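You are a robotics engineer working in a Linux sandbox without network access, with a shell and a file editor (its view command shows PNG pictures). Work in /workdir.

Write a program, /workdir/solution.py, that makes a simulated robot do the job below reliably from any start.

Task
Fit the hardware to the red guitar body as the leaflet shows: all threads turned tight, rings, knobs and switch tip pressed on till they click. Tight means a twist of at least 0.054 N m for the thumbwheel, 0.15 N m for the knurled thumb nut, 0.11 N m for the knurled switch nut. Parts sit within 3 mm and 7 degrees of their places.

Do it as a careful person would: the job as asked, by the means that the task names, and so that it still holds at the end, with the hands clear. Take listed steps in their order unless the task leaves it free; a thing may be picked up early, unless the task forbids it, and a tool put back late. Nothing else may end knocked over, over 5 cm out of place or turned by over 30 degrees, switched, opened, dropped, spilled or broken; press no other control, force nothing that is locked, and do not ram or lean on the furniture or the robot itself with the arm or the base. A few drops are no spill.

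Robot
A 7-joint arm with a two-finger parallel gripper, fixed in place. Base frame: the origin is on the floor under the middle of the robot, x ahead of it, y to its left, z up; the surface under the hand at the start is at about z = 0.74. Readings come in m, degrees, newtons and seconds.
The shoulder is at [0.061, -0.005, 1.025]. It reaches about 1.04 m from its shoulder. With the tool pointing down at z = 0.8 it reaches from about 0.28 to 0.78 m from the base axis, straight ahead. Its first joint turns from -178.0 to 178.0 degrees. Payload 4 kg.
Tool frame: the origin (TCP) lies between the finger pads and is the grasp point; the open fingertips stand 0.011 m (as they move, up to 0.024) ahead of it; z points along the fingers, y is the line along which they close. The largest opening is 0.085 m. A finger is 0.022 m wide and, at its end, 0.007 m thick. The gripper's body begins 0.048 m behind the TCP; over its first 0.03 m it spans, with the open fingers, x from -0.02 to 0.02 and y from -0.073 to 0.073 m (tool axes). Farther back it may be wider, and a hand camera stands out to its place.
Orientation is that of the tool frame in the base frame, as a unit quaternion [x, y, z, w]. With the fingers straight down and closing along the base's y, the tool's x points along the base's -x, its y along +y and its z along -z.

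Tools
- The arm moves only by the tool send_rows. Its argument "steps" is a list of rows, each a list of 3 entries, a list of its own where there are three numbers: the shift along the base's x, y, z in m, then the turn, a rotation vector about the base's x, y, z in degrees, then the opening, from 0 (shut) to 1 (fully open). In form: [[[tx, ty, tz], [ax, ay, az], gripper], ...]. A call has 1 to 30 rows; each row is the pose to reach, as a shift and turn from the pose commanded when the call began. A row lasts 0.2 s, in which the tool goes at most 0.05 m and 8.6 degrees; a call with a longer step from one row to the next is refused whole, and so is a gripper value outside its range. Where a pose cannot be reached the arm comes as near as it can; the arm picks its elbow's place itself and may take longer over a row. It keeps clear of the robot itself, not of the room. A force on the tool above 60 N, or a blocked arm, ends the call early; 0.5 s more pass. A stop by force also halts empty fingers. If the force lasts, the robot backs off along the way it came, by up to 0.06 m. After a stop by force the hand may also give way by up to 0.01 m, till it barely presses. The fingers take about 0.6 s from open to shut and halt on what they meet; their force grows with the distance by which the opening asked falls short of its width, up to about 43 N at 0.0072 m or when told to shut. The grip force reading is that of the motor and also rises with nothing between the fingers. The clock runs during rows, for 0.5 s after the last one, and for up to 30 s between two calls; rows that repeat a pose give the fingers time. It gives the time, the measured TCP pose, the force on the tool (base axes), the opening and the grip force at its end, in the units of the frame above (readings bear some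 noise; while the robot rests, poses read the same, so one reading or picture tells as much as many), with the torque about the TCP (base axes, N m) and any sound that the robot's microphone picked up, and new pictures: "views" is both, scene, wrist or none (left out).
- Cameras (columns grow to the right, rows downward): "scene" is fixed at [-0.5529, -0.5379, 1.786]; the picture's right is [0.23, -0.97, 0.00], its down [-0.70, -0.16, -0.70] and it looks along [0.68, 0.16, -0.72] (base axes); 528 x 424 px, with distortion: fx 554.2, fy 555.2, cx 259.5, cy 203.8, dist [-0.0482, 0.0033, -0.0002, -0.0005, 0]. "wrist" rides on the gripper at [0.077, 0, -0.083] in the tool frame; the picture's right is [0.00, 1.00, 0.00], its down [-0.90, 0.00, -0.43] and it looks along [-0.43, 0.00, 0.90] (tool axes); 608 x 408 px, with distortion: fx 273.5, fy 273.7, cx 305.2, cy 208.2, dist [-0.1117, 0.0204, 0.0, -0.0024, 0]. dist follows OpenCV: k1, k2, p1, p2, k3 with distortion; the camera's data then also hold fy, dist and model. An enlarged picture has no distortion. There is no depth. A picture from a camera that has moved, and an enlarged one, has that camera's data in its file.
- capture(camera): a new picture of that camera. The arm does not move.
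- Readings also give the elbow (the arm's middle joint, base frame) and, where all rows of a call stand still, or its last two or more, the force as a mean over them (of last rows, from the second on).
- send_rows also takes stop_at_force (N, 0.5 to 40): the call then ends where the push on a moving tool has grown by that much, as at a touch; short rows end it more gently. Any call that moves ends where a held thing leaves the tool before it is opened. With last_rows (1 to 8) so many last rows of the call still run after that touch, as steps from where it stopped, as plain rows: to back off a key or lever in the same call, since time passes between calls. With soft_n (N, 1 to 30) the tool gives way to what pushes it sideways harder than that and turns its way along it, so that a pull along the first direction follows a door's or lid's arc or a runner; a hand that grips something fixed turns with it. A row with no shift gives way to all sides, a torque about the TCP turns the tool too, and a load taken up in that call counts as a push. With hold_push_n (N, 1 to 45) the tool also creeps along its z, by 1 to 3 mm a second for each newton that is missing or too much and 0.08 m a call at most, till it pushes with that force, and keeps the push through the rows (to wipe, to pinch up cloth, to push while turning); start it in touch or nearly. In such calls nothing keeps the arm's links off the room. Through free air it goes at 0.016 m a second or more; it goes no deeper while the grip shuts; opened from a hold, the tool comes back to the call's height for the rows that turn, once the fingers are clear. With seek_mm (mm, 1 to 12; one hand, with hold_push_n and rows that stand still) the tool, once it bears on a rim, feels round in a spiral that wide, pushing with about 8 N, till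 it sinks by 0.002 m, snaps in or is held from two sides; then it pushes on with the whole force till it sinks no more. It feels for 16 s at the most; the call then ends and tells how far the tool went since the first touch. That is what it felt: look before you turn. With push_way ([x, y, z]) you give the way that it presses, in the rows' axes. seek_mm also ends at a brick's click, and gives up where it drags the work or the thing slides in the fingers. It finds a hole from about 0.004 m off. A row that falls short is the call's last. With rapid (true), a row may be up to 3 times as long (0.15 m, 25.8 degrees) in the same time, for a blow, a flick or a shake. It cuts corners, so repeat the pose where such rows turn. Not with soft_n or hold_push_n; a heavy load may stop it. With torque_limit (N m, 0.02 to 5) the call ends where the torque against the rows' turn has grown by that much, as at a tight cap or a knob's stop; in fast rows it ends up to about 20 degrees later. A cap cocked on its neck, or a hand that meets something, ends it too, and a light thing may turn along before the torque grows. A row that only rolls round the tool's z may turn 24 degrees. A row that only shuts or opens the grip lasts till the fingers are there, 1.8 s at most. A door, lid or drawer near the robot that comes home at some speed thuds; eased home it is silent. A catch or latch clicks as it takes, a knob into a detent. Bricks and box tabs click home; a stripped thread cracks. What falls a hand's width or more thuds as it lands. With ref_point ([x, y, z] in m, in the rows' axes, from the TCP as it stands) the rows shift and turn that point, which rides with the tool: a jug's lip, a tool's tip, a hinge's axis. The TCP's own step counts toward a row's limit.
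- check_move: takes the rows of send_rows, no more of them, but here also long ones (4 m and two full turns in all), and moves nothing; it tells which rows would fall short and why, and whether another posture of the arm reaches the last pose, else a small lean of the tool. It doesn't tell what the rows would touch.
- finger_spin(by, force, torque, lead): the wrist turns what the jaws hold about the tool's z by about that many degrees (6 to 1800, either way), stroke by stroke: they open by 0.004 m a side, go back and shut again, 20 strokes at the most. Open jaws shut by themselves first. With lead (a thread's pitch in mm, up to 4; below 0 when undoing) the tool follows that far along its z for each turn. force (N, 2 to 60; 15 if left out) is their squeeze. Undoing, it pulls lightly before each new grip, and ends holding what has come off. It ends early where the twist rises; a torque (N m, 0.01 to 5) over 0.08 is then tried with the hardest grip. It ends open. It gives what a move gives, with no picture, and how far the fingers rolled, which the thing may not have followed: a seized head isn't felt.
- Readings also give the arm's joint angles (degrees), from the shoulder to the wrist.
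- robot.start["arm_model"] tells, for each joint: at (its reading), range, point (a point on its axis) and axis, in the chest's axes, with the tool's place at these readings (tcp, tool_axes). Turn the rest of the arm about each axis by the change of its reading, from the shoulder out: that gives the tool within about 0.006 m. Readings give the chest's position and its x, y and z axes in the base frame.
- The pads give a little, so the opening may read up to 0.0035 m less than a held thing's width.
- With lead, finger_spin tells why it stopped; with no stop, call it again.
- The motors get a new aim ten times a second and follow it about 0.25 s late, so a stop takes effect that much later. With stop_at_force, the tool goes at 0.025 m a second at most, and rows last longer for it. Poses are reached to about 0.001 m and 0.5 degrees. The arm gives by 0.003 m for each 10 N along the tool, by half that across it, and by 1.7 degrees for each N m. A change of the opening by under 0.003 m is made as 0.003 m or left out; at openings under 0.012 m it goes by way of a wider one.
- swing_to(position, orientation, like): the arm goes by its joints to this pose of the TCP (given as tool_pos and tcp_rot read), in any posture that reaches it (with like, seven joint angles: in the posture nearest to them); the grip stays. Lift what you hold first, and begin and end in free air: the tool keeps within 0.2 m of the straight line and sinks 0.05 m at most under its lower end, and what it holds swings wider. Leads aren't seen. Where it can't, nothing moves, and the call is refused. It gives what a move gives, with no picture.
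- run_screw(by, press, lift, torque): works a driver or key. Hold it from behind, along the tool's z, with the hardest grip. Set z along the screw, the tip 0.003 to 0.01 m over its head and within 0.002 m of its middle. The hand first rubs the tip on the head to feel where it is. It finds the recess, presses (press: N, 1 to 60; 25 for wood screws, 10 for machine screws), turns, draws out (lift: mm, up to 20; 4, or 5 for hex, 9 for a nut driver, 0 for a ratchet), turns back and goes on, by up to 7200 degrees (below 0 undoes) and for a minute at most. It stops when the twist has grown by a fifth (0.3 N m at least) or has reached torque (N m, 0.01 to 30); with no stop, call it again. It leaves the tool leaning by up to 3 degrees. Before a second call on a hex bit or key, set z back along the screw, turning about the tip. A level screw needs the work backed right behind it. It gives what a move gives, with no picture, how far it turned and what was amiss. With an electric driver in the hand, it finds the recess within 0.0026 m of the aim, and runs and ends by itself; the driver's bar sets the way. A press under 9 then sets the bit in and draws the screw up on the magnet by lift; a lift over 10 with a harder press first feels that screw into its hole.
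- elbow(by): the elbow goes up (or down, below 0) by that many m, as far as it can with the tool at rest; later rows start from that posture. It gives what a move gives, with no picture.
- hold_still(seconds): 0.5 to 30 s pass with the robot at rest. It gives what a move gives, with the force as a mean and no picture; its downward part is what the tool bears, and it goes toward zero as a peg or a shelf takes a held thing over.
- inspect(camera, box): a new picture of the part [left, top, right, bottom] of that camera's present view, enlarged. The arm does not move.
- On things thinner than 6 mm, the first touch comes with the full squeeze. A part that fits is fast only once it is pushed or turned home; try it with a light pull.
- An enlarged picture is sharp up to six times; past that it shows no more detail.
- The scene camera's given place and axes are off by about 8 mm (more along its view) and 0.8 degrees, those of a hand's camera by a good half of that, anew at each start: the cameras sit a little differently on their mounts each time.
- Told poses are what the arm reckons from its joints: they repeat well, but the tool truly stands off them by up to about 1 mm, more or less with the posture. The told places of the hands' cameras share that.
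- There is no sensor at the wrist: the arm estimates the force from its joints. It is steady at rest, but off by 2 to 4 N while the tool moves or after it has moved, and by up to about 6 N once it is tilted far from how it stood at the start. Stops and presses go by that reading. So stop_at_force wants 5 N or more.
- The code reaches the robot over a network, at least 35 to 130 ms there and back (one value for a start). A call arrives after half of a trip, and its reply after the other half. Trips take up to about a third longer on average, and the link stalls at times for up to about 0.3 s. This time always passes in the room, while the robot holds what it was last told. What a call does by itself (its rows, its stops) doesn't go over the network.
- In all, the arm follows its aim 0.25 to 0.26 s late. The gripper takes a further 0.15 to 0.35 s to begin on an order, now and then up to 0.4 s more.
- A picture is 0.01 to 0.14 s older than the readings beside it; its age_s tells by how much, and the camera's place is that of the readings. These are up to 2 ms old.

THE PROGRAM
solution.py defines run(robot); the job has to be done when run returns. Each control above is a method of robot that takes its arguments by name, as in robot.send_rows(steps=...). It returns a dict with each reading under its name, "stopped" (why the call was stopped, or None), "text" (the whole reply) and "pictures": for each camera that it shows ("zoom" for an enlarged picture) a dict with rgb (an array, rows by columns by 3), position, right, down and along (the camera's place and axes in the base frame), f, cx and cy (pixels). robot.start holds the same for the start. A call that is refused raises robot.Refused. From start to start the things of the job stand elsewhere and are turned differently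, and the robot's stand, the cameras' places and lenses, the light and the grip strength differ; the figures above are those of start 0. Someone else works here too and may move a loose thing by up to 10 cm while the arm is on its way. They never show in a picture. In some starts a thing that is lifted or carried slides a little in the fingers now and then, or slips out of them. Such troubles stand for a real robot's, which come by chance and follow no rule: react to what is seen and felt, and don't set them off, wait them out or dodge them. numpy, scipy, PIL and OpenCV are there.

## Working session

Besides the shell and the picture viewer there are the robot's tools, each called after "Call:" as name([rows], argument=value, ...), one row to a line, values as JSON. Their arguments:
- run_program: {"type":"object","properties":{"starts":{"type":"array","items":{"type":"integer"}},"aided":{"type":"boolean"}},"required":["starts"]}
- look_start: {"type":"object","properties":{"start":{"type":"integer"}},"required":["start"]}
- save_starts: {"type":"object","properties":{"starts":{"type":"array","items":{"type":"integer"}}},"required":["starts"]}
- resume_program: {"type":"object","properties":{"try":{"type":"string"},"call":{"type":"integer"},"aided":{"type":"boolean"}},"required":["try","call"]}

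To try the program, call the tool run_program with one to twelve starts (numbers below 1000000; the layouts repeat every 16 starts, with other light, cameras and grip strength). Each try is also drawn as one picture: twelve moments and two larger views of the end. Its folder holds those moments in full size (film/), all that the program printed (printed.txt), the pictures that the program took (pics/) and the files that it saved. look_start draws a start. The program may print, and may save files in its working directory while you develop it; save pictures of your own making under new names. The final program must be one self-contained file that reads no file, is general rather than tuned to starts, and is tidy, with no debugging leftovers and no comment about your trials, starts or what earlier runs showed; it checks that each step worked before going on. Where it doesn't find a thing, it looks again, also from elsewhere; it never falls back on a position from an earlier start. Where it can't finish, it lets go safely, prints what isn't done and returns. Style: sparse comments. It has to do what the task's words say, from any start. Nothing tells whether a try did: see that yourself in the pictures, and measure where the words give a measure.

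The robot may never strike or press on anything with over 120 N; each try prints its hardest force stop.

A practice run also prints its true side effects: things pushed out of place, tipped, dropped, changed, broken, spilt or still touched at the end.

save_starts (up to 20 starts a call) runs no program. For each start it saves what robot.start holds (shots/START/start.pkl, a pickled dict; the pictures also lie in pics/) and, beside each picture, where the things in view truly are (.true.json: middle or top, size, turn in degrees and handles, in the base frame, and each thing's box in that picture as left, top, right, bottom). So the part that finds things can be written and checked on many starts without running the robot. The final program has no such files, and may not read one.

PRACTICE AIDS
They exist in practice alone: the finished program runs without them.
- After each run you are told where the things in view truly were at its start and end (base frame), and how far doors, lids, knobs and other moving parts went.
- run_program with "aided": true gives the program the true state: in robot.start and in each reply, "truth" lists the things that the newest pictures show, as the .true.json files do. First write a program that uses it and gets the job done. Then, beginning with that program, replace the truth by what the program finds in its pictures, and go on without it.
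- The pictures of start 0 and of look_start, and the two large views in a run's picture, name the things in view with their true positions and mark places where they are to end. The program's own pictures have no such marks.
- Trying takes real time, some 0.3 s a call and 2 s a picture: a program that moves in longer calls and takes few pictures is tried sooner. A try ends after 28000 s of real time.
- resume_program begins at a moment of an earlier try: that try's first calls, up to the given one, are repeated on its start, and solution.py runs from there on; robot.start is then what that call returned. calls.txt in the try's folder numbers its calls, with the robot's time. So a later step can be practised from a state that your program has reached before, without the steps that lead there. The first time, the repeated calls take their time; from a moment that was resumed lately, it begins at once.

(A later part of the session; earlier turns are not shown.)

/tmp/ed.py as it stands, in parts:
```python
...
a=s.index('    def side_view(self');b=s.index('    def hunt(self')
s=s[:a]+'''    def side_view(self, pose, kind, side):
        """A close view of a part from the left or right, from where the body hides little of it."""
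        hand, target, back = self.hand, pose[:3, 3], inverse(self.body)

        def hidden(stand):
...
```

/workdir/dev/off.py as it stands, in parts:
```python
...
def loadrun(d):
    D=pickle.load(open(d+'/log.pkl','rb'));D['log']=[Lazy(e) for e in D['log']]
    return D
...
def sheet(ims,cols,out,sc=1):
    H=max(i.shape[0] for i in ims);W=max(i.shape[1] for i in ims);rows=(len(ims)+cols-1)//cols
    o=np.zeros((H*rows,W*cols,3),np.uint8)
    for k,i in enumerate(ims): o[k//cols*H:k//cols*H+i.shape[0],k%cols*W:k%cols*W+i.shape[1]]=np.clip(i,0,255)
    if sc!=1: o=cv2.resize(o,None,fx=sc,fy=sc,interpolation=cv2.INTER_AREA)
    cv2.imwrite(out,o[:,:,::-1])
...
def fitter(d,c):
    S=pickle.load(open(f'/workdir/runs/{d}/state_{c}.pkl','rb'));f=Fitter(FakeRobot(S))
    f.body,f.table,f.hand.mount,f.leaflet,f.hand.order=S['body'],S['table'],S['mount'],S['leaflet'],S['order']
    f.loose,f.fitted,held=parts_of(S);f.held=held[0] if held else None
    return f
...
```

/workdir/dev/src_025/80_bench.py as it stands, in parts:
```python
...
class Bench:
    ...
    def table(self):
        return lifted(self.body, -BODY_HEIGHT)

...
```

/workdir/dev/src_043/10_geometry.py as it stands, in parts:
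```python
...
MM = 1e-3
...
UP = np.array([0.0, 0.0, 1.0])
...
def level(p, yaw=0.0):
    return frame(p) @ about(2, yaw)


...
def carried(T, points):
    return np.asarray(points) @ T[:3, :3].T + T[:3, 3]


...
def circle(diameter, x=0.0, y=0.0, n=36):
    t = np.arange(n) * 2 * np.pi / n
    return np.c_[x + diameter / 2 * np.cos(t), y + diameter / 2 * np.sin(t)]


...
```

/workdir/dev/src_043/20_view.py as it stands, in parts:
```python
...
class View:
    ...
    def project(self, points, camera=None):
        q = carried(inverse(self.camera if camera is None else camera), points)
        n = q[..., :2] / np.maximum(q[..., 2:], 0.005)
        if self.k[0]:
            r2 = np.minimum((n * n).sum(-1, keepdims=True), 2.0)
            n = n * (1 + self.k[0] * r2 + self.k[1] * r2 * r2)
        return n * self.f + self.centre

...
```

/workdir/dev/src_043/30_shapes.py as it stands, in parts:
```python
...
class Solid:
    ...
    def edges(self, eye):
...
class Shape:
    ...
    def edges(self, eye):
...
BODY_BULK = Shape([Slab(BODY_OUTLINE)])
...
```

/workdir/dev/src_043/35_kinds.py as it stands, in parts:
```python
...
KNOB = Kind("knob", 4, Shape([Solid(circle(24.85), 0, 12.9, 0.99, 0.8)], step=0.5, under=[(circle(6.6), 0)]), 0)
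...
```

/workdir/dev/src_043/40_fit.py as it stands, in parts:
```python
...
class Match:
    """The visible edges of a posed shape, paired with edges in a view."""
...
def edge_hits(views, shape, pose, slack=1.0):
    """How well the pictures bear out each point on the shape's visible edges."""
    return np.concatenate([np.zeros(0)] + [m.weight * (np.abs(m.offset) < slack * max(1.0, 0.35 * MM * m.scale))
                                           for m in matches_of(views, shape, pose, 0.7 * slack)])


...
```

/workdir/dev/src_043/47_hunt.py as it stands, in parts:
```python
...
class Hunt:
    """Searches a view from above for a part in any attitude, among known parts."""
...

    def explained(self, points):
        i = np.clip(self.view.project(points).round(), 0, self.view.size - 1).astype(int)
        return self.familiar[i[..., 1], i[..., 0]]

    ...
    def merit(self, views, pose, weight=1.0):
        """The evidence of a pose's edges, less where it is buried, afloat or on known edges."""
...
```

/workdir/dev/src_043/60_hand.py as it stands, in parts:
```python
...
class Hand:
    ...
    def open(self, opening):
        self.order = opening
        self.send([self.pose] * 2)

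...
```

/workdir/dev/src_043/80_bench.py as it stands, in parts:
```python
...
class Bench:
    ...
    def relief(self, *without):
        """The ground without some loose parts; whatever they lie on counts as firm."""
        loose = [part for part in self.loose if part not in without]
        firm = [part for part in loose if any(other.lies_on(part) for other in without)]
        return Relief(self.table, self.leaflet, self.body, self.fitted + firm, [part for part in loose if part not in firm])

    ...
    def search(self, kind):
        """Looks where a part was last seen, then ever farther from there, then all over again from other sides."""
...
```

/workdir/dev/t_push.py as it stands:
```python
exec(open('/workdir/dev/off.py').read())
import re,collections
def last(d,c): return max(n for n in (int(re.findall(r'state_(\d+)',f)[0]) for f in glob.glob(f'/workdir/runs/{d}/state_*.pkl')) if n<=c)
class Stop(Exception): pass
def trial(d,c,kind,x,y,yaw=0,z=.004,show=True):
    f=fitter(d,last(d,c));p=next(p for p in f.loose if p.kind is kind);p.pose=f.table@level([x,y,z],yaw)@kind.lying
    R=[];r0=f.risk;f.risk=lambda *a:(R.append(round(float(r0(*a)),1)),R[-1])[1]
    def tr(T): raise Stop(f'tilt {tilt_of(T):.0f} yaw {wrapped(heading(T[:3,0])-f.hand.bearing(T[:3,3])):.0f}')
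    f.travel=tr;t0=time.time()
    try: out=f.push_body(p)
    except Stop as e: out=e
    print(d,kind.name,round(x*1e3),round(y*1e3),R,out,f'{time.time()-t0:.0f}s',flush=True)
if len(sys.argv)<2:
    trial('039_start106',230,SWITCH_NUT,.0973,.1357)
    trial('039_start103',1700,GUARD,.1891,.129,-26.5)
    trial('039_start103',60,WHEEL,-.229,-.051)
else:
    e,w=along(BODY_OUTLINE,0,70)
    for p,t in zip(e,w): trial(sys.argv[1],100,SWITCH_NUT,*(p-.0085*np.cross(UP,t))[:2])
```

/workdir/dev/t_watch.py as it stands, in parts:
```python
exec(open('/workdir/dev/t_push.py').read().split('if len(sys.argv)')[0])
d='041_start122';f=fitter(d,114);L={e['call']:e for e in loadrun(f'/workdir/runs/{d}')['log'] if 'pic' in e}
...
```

View /workdir/v/a.png

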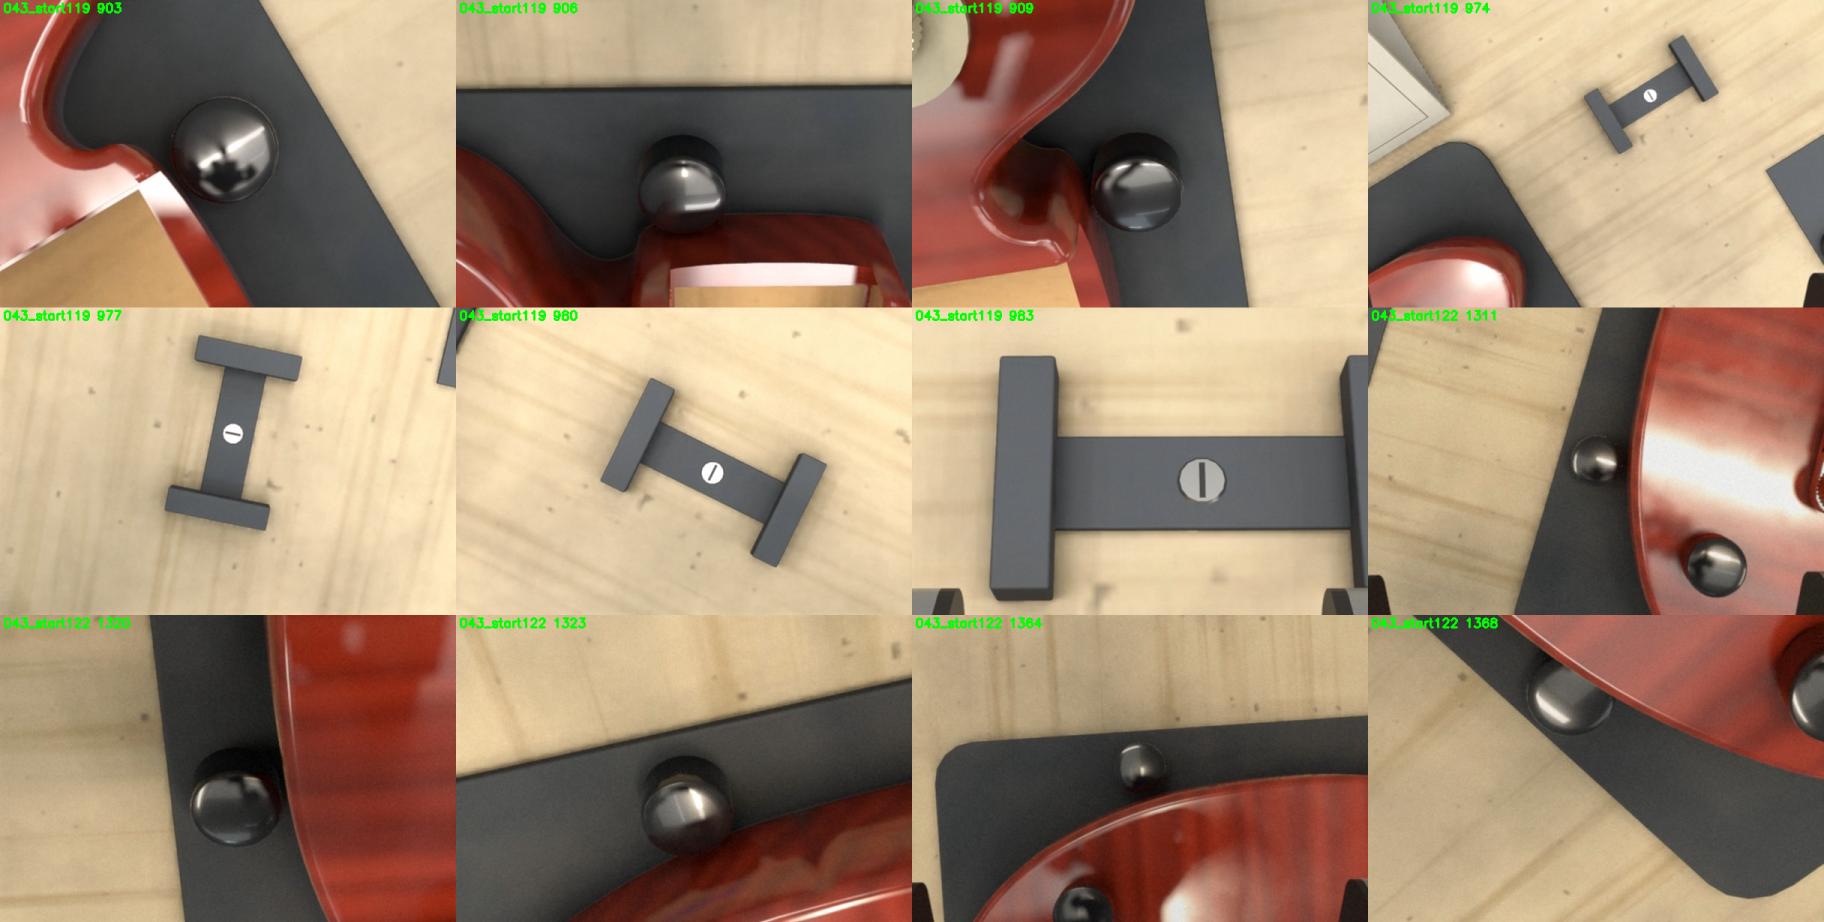

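```bash
cd /workdir; grep -n "KNOB\b" -A4 src/35_kinds.py | head -30; cat > dev/t_dark.py <<'EOF'
exec(open('/workdir/dev/t_push.py').read().split('if len(sys.argv)')[0])
ims=[]
for d,c0,calls,p in [('043_start119',853,(903,906,909),(.1669,.0231,.0102)),('043_start122',1279,(1311,1320,1323),(-.2155,-.0603,.0099))]:
    f=fitter(d,last(d,c0));L={e['call']:e for e in loadrun(f'/workdir/runs/{d}')['log'] if 'pic' in e}
    P=f.table@level(np.array(p)-UP*KNOB.height/2);V=[L[c]['view'] for c in calls]
    for v in V[1:]: v.screens=[(BODY_BULK,f.body)]
    h=Hunt(V[0],KNOB,f.relief(),f.fitted)
    print(d,'merit',h.merit(V,P,.3),'explained',h.explained(h.edges(KNOB.shape,P)).mean(),'full',h.full)
    for v in V:
        m=Match(v,KNOB.shape,P,1.05*MM);hit=edge_hits([v],KNOB.shape,P,1.5);print('  ',len(hit),hit.mean().round(2),'w',m.weight.mean().round(2),'scale',m.scale)
        uv=v.project(carried(P,m.points));c=uv.mean(0).astype(int);r=int(.02*m.scale)
        im=cv2.resize(np.ascontiguousarray((255*(v.rgb/255.)**.6).astype(np.uint8)[max(0,c[1]-r):c[1]+r,max(0,c[0]-r):c[0]+r]),(500,500),interpolation=cv2.INTER_CUBIC)
        for u,x in zip(uv,hit): cv2.circle(im,tuple(int(a) for a in (u+.5-(c-r))*250/r),2,(int(255*(1-x)),int(255*x),0),-1)
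        ims.append(im)
sheet(ims,3,'/workdir/v/a.png',1)
EOF
timeout 300 python3 dev/t_dark.py
```

```text
100:KNOB = Kind("knob", 4, Shape([Solid(circle(24.85), 0, 12.9, 0.99, 0.8)], step=0.5, under=[(circle(6.6), 0)]), 0)
101-TIP = Kind("switch tip", 1, Shape([Solid(circle(9.3), 0, 14.4, step=0.6), Solid(circle(9.3), 14.4, 17.5, 0.57, 0.6, False)],
102-                                  step=0.6, under=[(circle(4.2), 0)]), 0, orange, lies=1)
103-PAD = Kind("pad", 2, Shape([Solid(rounded(37.2, 69.1, 3.5), 0.8, 7.8)]), 180, blue, reversible=True)
104-PICKUP = Kind("pickup", 2, Shape([Solid(rounded(37.7, 69.6, 4), 0.7, 21.5)], holes(4.6, POLES, 22.2), 2.0), 180, neutral)
--
116:KINDS = [GUARD, RING, PICKUP, PAD, TAILPIECE, BRIDGE, WASHER, THUMB_NUT, SWITCH_NUT, WHEEL, KNOB, TIP]
117-RESTS = [Kind("strip", 2, rest(23.8, 73.5, [(0, 24.7, 14, 7), (0, -25.3, 10.6, 3)]), 360, dark),
118-         Kind("plate", 1, rest(78.5, 73.5, [(-27.3, -15, 19, 11), (27, -24.8, 16, 11), (20.4, 24.7, 8.6, 3)]),
119-              360, dark)]
043_start119 merit 0.5727539700406807 explained 0.2268041237113402 full 97
   97 0.73 w 0.75 scale 5789.329517186446
   173 0.55 w 0.64 scale 4808.5539903011
   172 0.69 w 0.81 scale 4883.5146552073675
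043_start122 merit 0.539548796685752 explained 0.2268041237113402 full 97
   97 0.45 w 0.55 scale 2745.0828749534007
   139 0.66 w 0.73 scale 4862.962985159496
   175 0.64 w 0.65 scale 4910.21962340859
```

View /workdir/v/a.png

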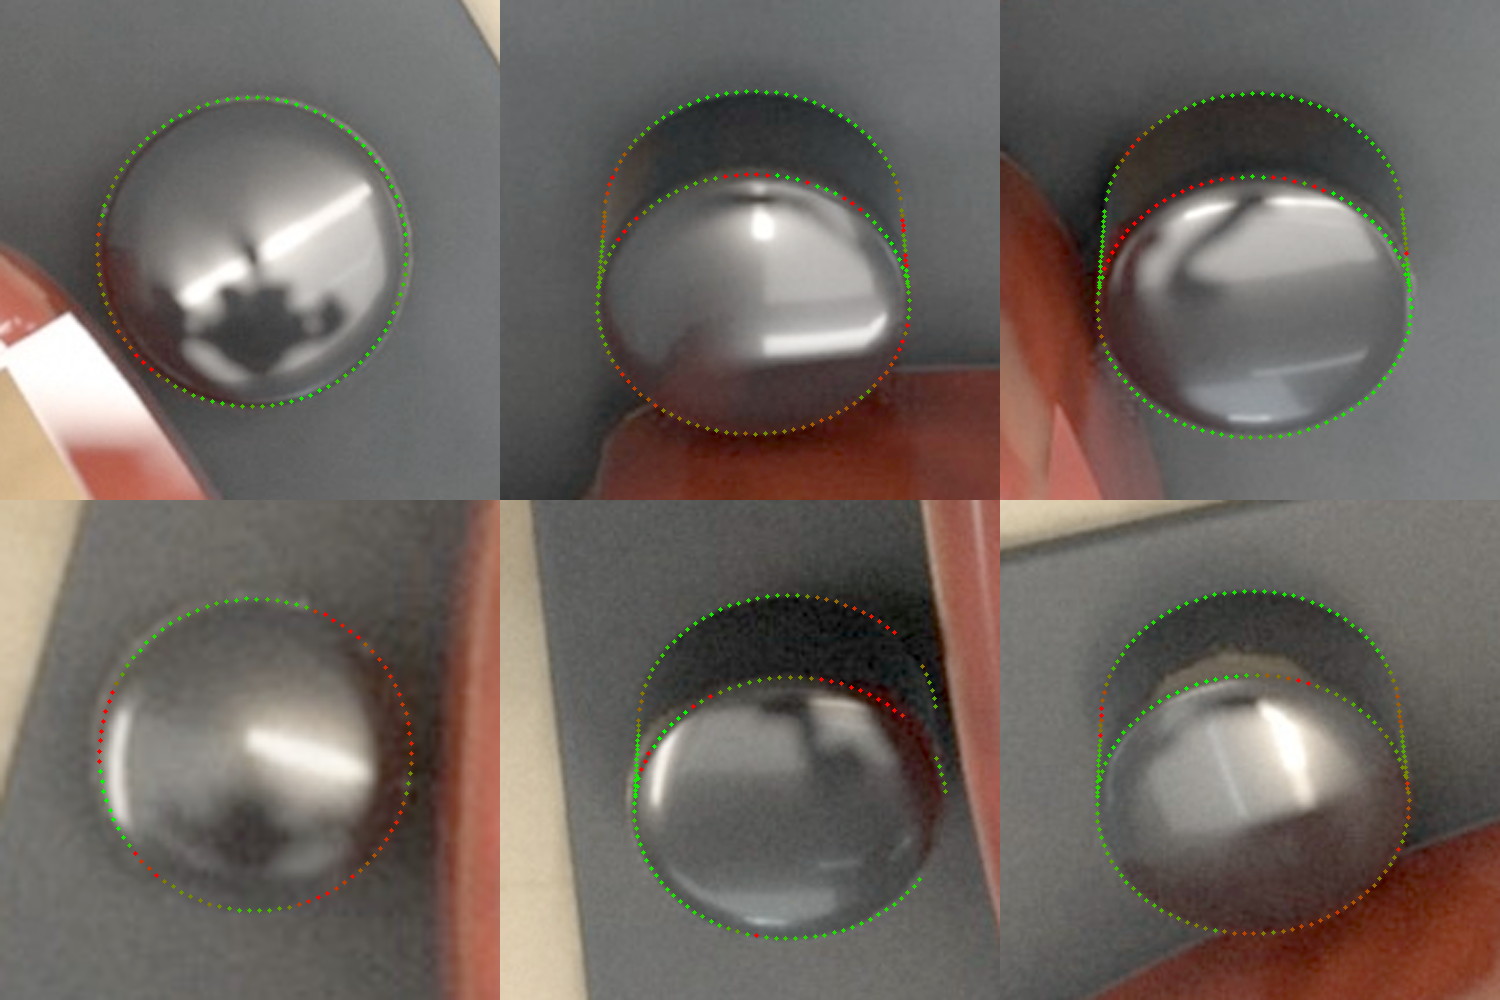

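```bash
cd /workdir; cat > dev/susstat.py <<'EOF'
import re,glob,numpy as np,collections
rows=[]
for fn in sorted(glob.glob('/workdir/runs/0[34][0-9]_start*/printed.txt')):
    if int(fn.split('/')[3][:3])<36: continue
    sus=[];found=[];drop=None
    for l in open(fn):
        m=re.search(r'suspect n=\d+ top=([\d.]+) score=([-\d.]+) at \[(.*?)\] z.up=([-\d.]+)',l)
        if m: sus.append([float(m[2]),np.array(m[3].split(),float),float(m[4]),None,False]);continue
        m=re.search(r"hunt \[.*?\] found (.*)",l)
        if m:
            new=[s for s in sus if s[3] is None]
            for s in new: s[3]=1
            k=re.search(r"\('([a-z ]+)'",m[1])
            if k and new: found.append((k[1],max(new,key=lambda s:s[0])[1]))
        if re.search(r'\] grasp w=|push_body True|more room|dragged|^== done',l) and found:
            kind,p=found[-1]
            for s in sus: rows.append((fn.split('/')[3],kind,s[0],s[1],s[2],np.linalg.norm(s[1]-p)<8))
            sus=[];found=[]
print(len(rows))
for flat in (True,False):
    for lo,hi in((.4,.45),(.45,.5),(.5,.54),(.54,.58),(.58,.62),(.62,.66),(.66,.75),(.75,2)):
        R=[r for r in rows if lo<=r[2]<hi and (abs(r[4])>.985)==flat]
        print('flat' if flat else 'other',lo,'true',sum(r[5] for r in R),'false',sum(not r[5] for r in R))
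for r in rows:
    if abs(r[4])>.985 and .46<r[2]<.66: print(r[0],r[1],r[2],r[3],r[4],r[5])
EOF
python3 dev/susstat.py | head -90
```

```text
830
flat 0.4 true 0 false 0
flat 0.45 true 1 false 0
flat 0.5 true 0 false 0
flat 0.54 true 12 false 1
flat 0.58 true 13 false 1
flat 0.62 true 10 false 0
flat 0.66 true 31 false 0
flat 0.75 true 387 false 10
other 0.4 true 6 false 28
other 0.45 true 2 false 30
other 0.5 true 7 false 18
other 0.54 true 11 false 13
other 0.58 true 3 false 6
other 0.62 true 2 false 6
other 0.66 true 16 false 8
other 0.75 true 121 false 5
036_start48 pad 0.54 [-45.3  -0.8  29.6] 1.0 False
036_start59 bridge 0.64 [-90.3  -2.5  50.4] 1.0 True
036_start62 knob 0.6 [-133.8  197.5   23. ] 1.0 False
039_start103 thumbwheel 0.54 [-229.2  -51.2    6.1] 1.0 True
039_start103 thumbwheel 0.58 [-229.5  -51.1    7. ] 1.0 True
039_start103 thumbwheel 0.55 [-229.5  -51.1    6.9] 1.0 True
039_start103 thumbwheel 0.59 [-229.6  -51.1    7. ] 1.0 True
039_start103 thumbwheel 0.56 [-229.4  -51.1    6.8] 1.0 True
039_start103 thumbwheel 0.58 [-228.8  -51.4    5.5] 1.0 True
039_start103 thumbwheel 0.54 [-229.2  -51.3    5.9] 1.0 True
039_start103 thumbwheel 0.59 [-229.4  -51.2    6.4] 1.0 True
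039_start103 thumbwheel 0.56 [-229.3  -52.4    6.4] 1.0 True
039_start103 thumbwheel 0.55 [-229.4  -52.4    6.7] 1.0 True
039_start103 thumbwheel 0.57 [-229.3  -52.3    6.5] 1.0 True
039_start103 thumbwheel 0.57 [-229.2  -52.3    6.3] 1.0 True
039_start103 thumbwheel 0.56 [-229.2  -52.7    6.6] 1.0 True
039_start103 thumbwheel 0.56 [-229.3  -52.5    6.5] 1.0 True
039_start103 thumbwheel 0.47 [-229.4  -52.4    6.6] 1.0 True
039_start103 thumbwheel 0.6 [-229.4  -52.3    6.8] 1.0 True
039_start103 thumbwheel 0.62 [-230.   -56.1    6.4] 1.0 True
039_start103 thumbwheel 0.6 [-230.   -56.1    6.2] 1.0 True
039_start107 pickup 0.57 [-47.9   0.4  45.1] 1.0 True
039_start107 pickup 0.63 [-46.9   0.1  44.3] 1.0 True
041_start113 knob 0.61 [166.4  40.4   9.7] 1.0 True
041_start113 knob 0.6 [166.6  40.4  10.1] 1.0 True
041_start113 knob 0.61 [166.4  40.5   9.7] 1.0 True
041_start113 knob 0.63 [166.7  40.3   9.5] 1.0 True
041_start113 knob 0.6 [166.8  40.4  10. ] 1.0 True
041_start114 knob 0.64 [ 116.1 -136.6    9.7] 1.0 True
041_start114 knob 0.6 [ 116.1 -136.6   10.2] 1.0 True
041_start114 knob 0.6 [ 116.2 -136.6    9.9] 1.0 True
041_start114 knob 0.62 [ 116.1 -136.5    9.9] 0.99 True
041_start114 knob 0.63 [ 116.1 -136.4   10.1] 1.0 True
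041_start114 knob 0.57 [ 115.8 -136.6   10.1] 1.0 True
041_start116 pickup 0.64 [194.1  43.9  15.2] 0.99 True
043_start102 knob 0.65 [160.2 -75.   10.3] 1.0 True
043_start102 knob 0.64 [160.3 -75.1  10. ] 1.0 True
043_start125 pad 0.59 [45.8 -1.  30.4] 1.0 True
```

```bash
cd /workdir; grep -v "^loc" runs/043_start100/printed.txt | sed -n '/thumb nut (-133, -41/,/===== pad/p' | cut -c1-150 | grep -v "found \[\]" | awk 'NR<22 || /Setback|FOUND|tighten/' | head -50; echo; grep -v "^loc" runs/043_start98/printed.txt | sed -n '/thumb nut (-133, -41/,/===== pad/p' | cut -c1-150 | grep -v "found \[\]" | awk 'NR<22 || /Setback|FOUND|tighten/' | head -50
```

```text
===== thumb nut (-133, -41)
 [406] hindrance None
 [409] watch [-258.7   57.5   -0.2] rot[  0.    0.  -83.7] sup 0.90
 [410] approach thumb nut final=True risk=0.0 cost=0.5 tilt=0 width=21 open=32 held=[ 0.   0.  26.2]
   #412 send stop_a=8 p[-256.8   57.7  -20.1] F[-0.2  0.8 -0.4] w32.5 j=45,42  
 [414] grasp w=19.6 g=44
 [416] check_hold shift [-0.1 -0.9 -0. ] rot [ 0.  -0.  -0.3] sup [0.88, 0.88, 0.88] w=19.6
 [417] sight_body [-0.5  0.5] sup 0.84 0.84
   #421 send stop_a=7 p[-132.5  -40.4   39.3] F[-2.   2.   2.7] w19.6 j=39,2 row 15: touch 
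 [421] insert foot [ 0.  -0.2  3.4] rot[-0.2 -0.2  0.4]
   #427 send stop_a=7 p[-133.5  -40.4   42. ] F[-0.5  0.3  0.1] w26.4 j=39,0  
   #429 send  p[-133.8  -39.9   43.7] F[-1.2  0.1  0.6] w16.7 j=40,44 row 6: the held thing left the tool 
   #437 send  p[-134.2  -39.7   43.8] F[-1.6  0.   1.2] w16.7 j=53,34 row 4: the held thing left the tool 
   #448 send stop_a=7 p[-133.7  -43.2   36.6] F[-0.6  1.2  0.8] w27.9 j=39,-7  
   #466 send torque=0.33 p[-132.8  -43.3   36.4] F[-2.7 -0.6 -1.3] w19.6 j=40,-2 row 6: the torque grew by the amount asked 
   #470 fing by=14 torque=0.25 lead=0.05 p[-133.9  -43.7   36.3] F[-0.8 -0.2  0.3] w29.3 j=38,-19  {'fingers rolled': 14.0, 'strokes': 1}
   #473 send torque=0.33 p[-133.2  -43.3   36.6] F[-2.3  0.4  0.1] w20.3 j=39,-10 row 8: the torque grew by the amount asked 
   #477 fing by=14 torque=0.25 lead=0.05 p[-132.7  -43.6   35.9] F[-1.3  1.6  0.5] w31.2 j=39,-4  {'fingers rolled': 14.0, 'strokes': 1}
   #480 send torque=0.33 p[-133.3  -43.4   36.4] F[-0.3 -0.3 -0.6] w20.7 j=39,-2 row 6: the torque grew by the amount asked 
   #484 fing by=14 torque=0.25 lead=0.05 p[-133.1  -42.9   36.1] F[-0.6  2.2 -2.4] w31.2 j=38,-11  {'fingers rolled': 14.0, 'strokes': 1}
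   #487 send torque=0.33 p[-133.9  -44.3   36.6] F[ 0.2  0.4 -0.4] w20.7 j=38,-12 row 8: the torque grew by the amount asked 
 [950] tighten False calls 527
Setback: the thumb nut is not fast.
  FOUND score 0.71 tilt 0 true [-134.9  -41.4   61. ] tilt 180 off 1
 [1285] tighten False calls 302
Setback: the thumb nut is not fast.
  FOUND score 0.82 tilt 0 true [-134.9  -41.4   61. ] tilt 180 off 0
Setback: the thumb nut does not catch, so it is taken to be upside down.
 [1475] tighten True calls 103

===== thumb nut (-133, -41)
 [636] hindrance ring
 [639] watch FAILED sup [0.34, 0.31]
 [639] approach FAILED sup [0.34, 0.31]
Setback: the ring is not where it was.
   suspect n=20 top=0.97 score=0.97 at [-285.    -0.6    3.5] z.up=1.00
 [657] hunt [-285.1   -1.     0. ] found [('ring', '[-285.    -0.6   -0. ] rot[ -0.2   0.1 -16.4]', 0.91)]
  FOUND score 0.91 tilt 0 true [-284.     0.3    3. ] tilt 0 off 1
 [657] scan [-279.9   -1.9    0. ] found [('ring', '[-285.    -0.6   -0. ] rot[ -0.2   0.1 -16.4]', 0.91)]
 [657] hindrance ring
 [660] watch [-285.    -0.6   -0.3] rot[ -0.2   0.  -16.4] sup 0.97
 [661] approach ring final=False risk=0.0 cost=9.0 tilt=0 width=8 open=19 held=[ 0.  39.7 24.9]
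   #663 send stop_a=8 p[-276.9  -42.7  -21.3] F[-0.9  0.4  0.7] w19.2 j=43,29  
 [665] grasp w=8.4 g=73
   #667 send stop_a=7 p[-401.2 -192.1  -20.9] F[-1.   1.3  0.7] w8.4 j=41,10  
 [669] set_aside [-392.1 -153.3  -45.9] rot[  0.    0.  167.1]
 [669] hindrance None
 [673] watch [-254.3  -50.    10.4] rot[ 16.2  89.  -16.2] sup 0.78
 [674] approach thumb nut final=False risk=4.0 cost=23.4 tilt=10 width=21 open=34 held=[17.4 -0.  19.7]
   #676 send stop_a=8 p[-246.1  -50.7  -19.4] F[-1.8  0.8  1.1] w34.8 j=53,-112  
 [678] grasp w=19.7 g=58
 [1223] tighten False calls 506
Setback: the thumb nut is not fast.
  FOUND score 0.83 tilt 0 true [-150.4  -41.8   61. ] tilt 180 off 1
 [1507] tighten False calls 257
Setback: the thumb nut is not fast.
  FOUND score 0.78 tilt 0 true [-151.1  -42.5   61. ] tilt 180 off 1
Setback: the thumb nut does not catch, so it is taken to be upside down.
 [1658] tighten True calls 66
```

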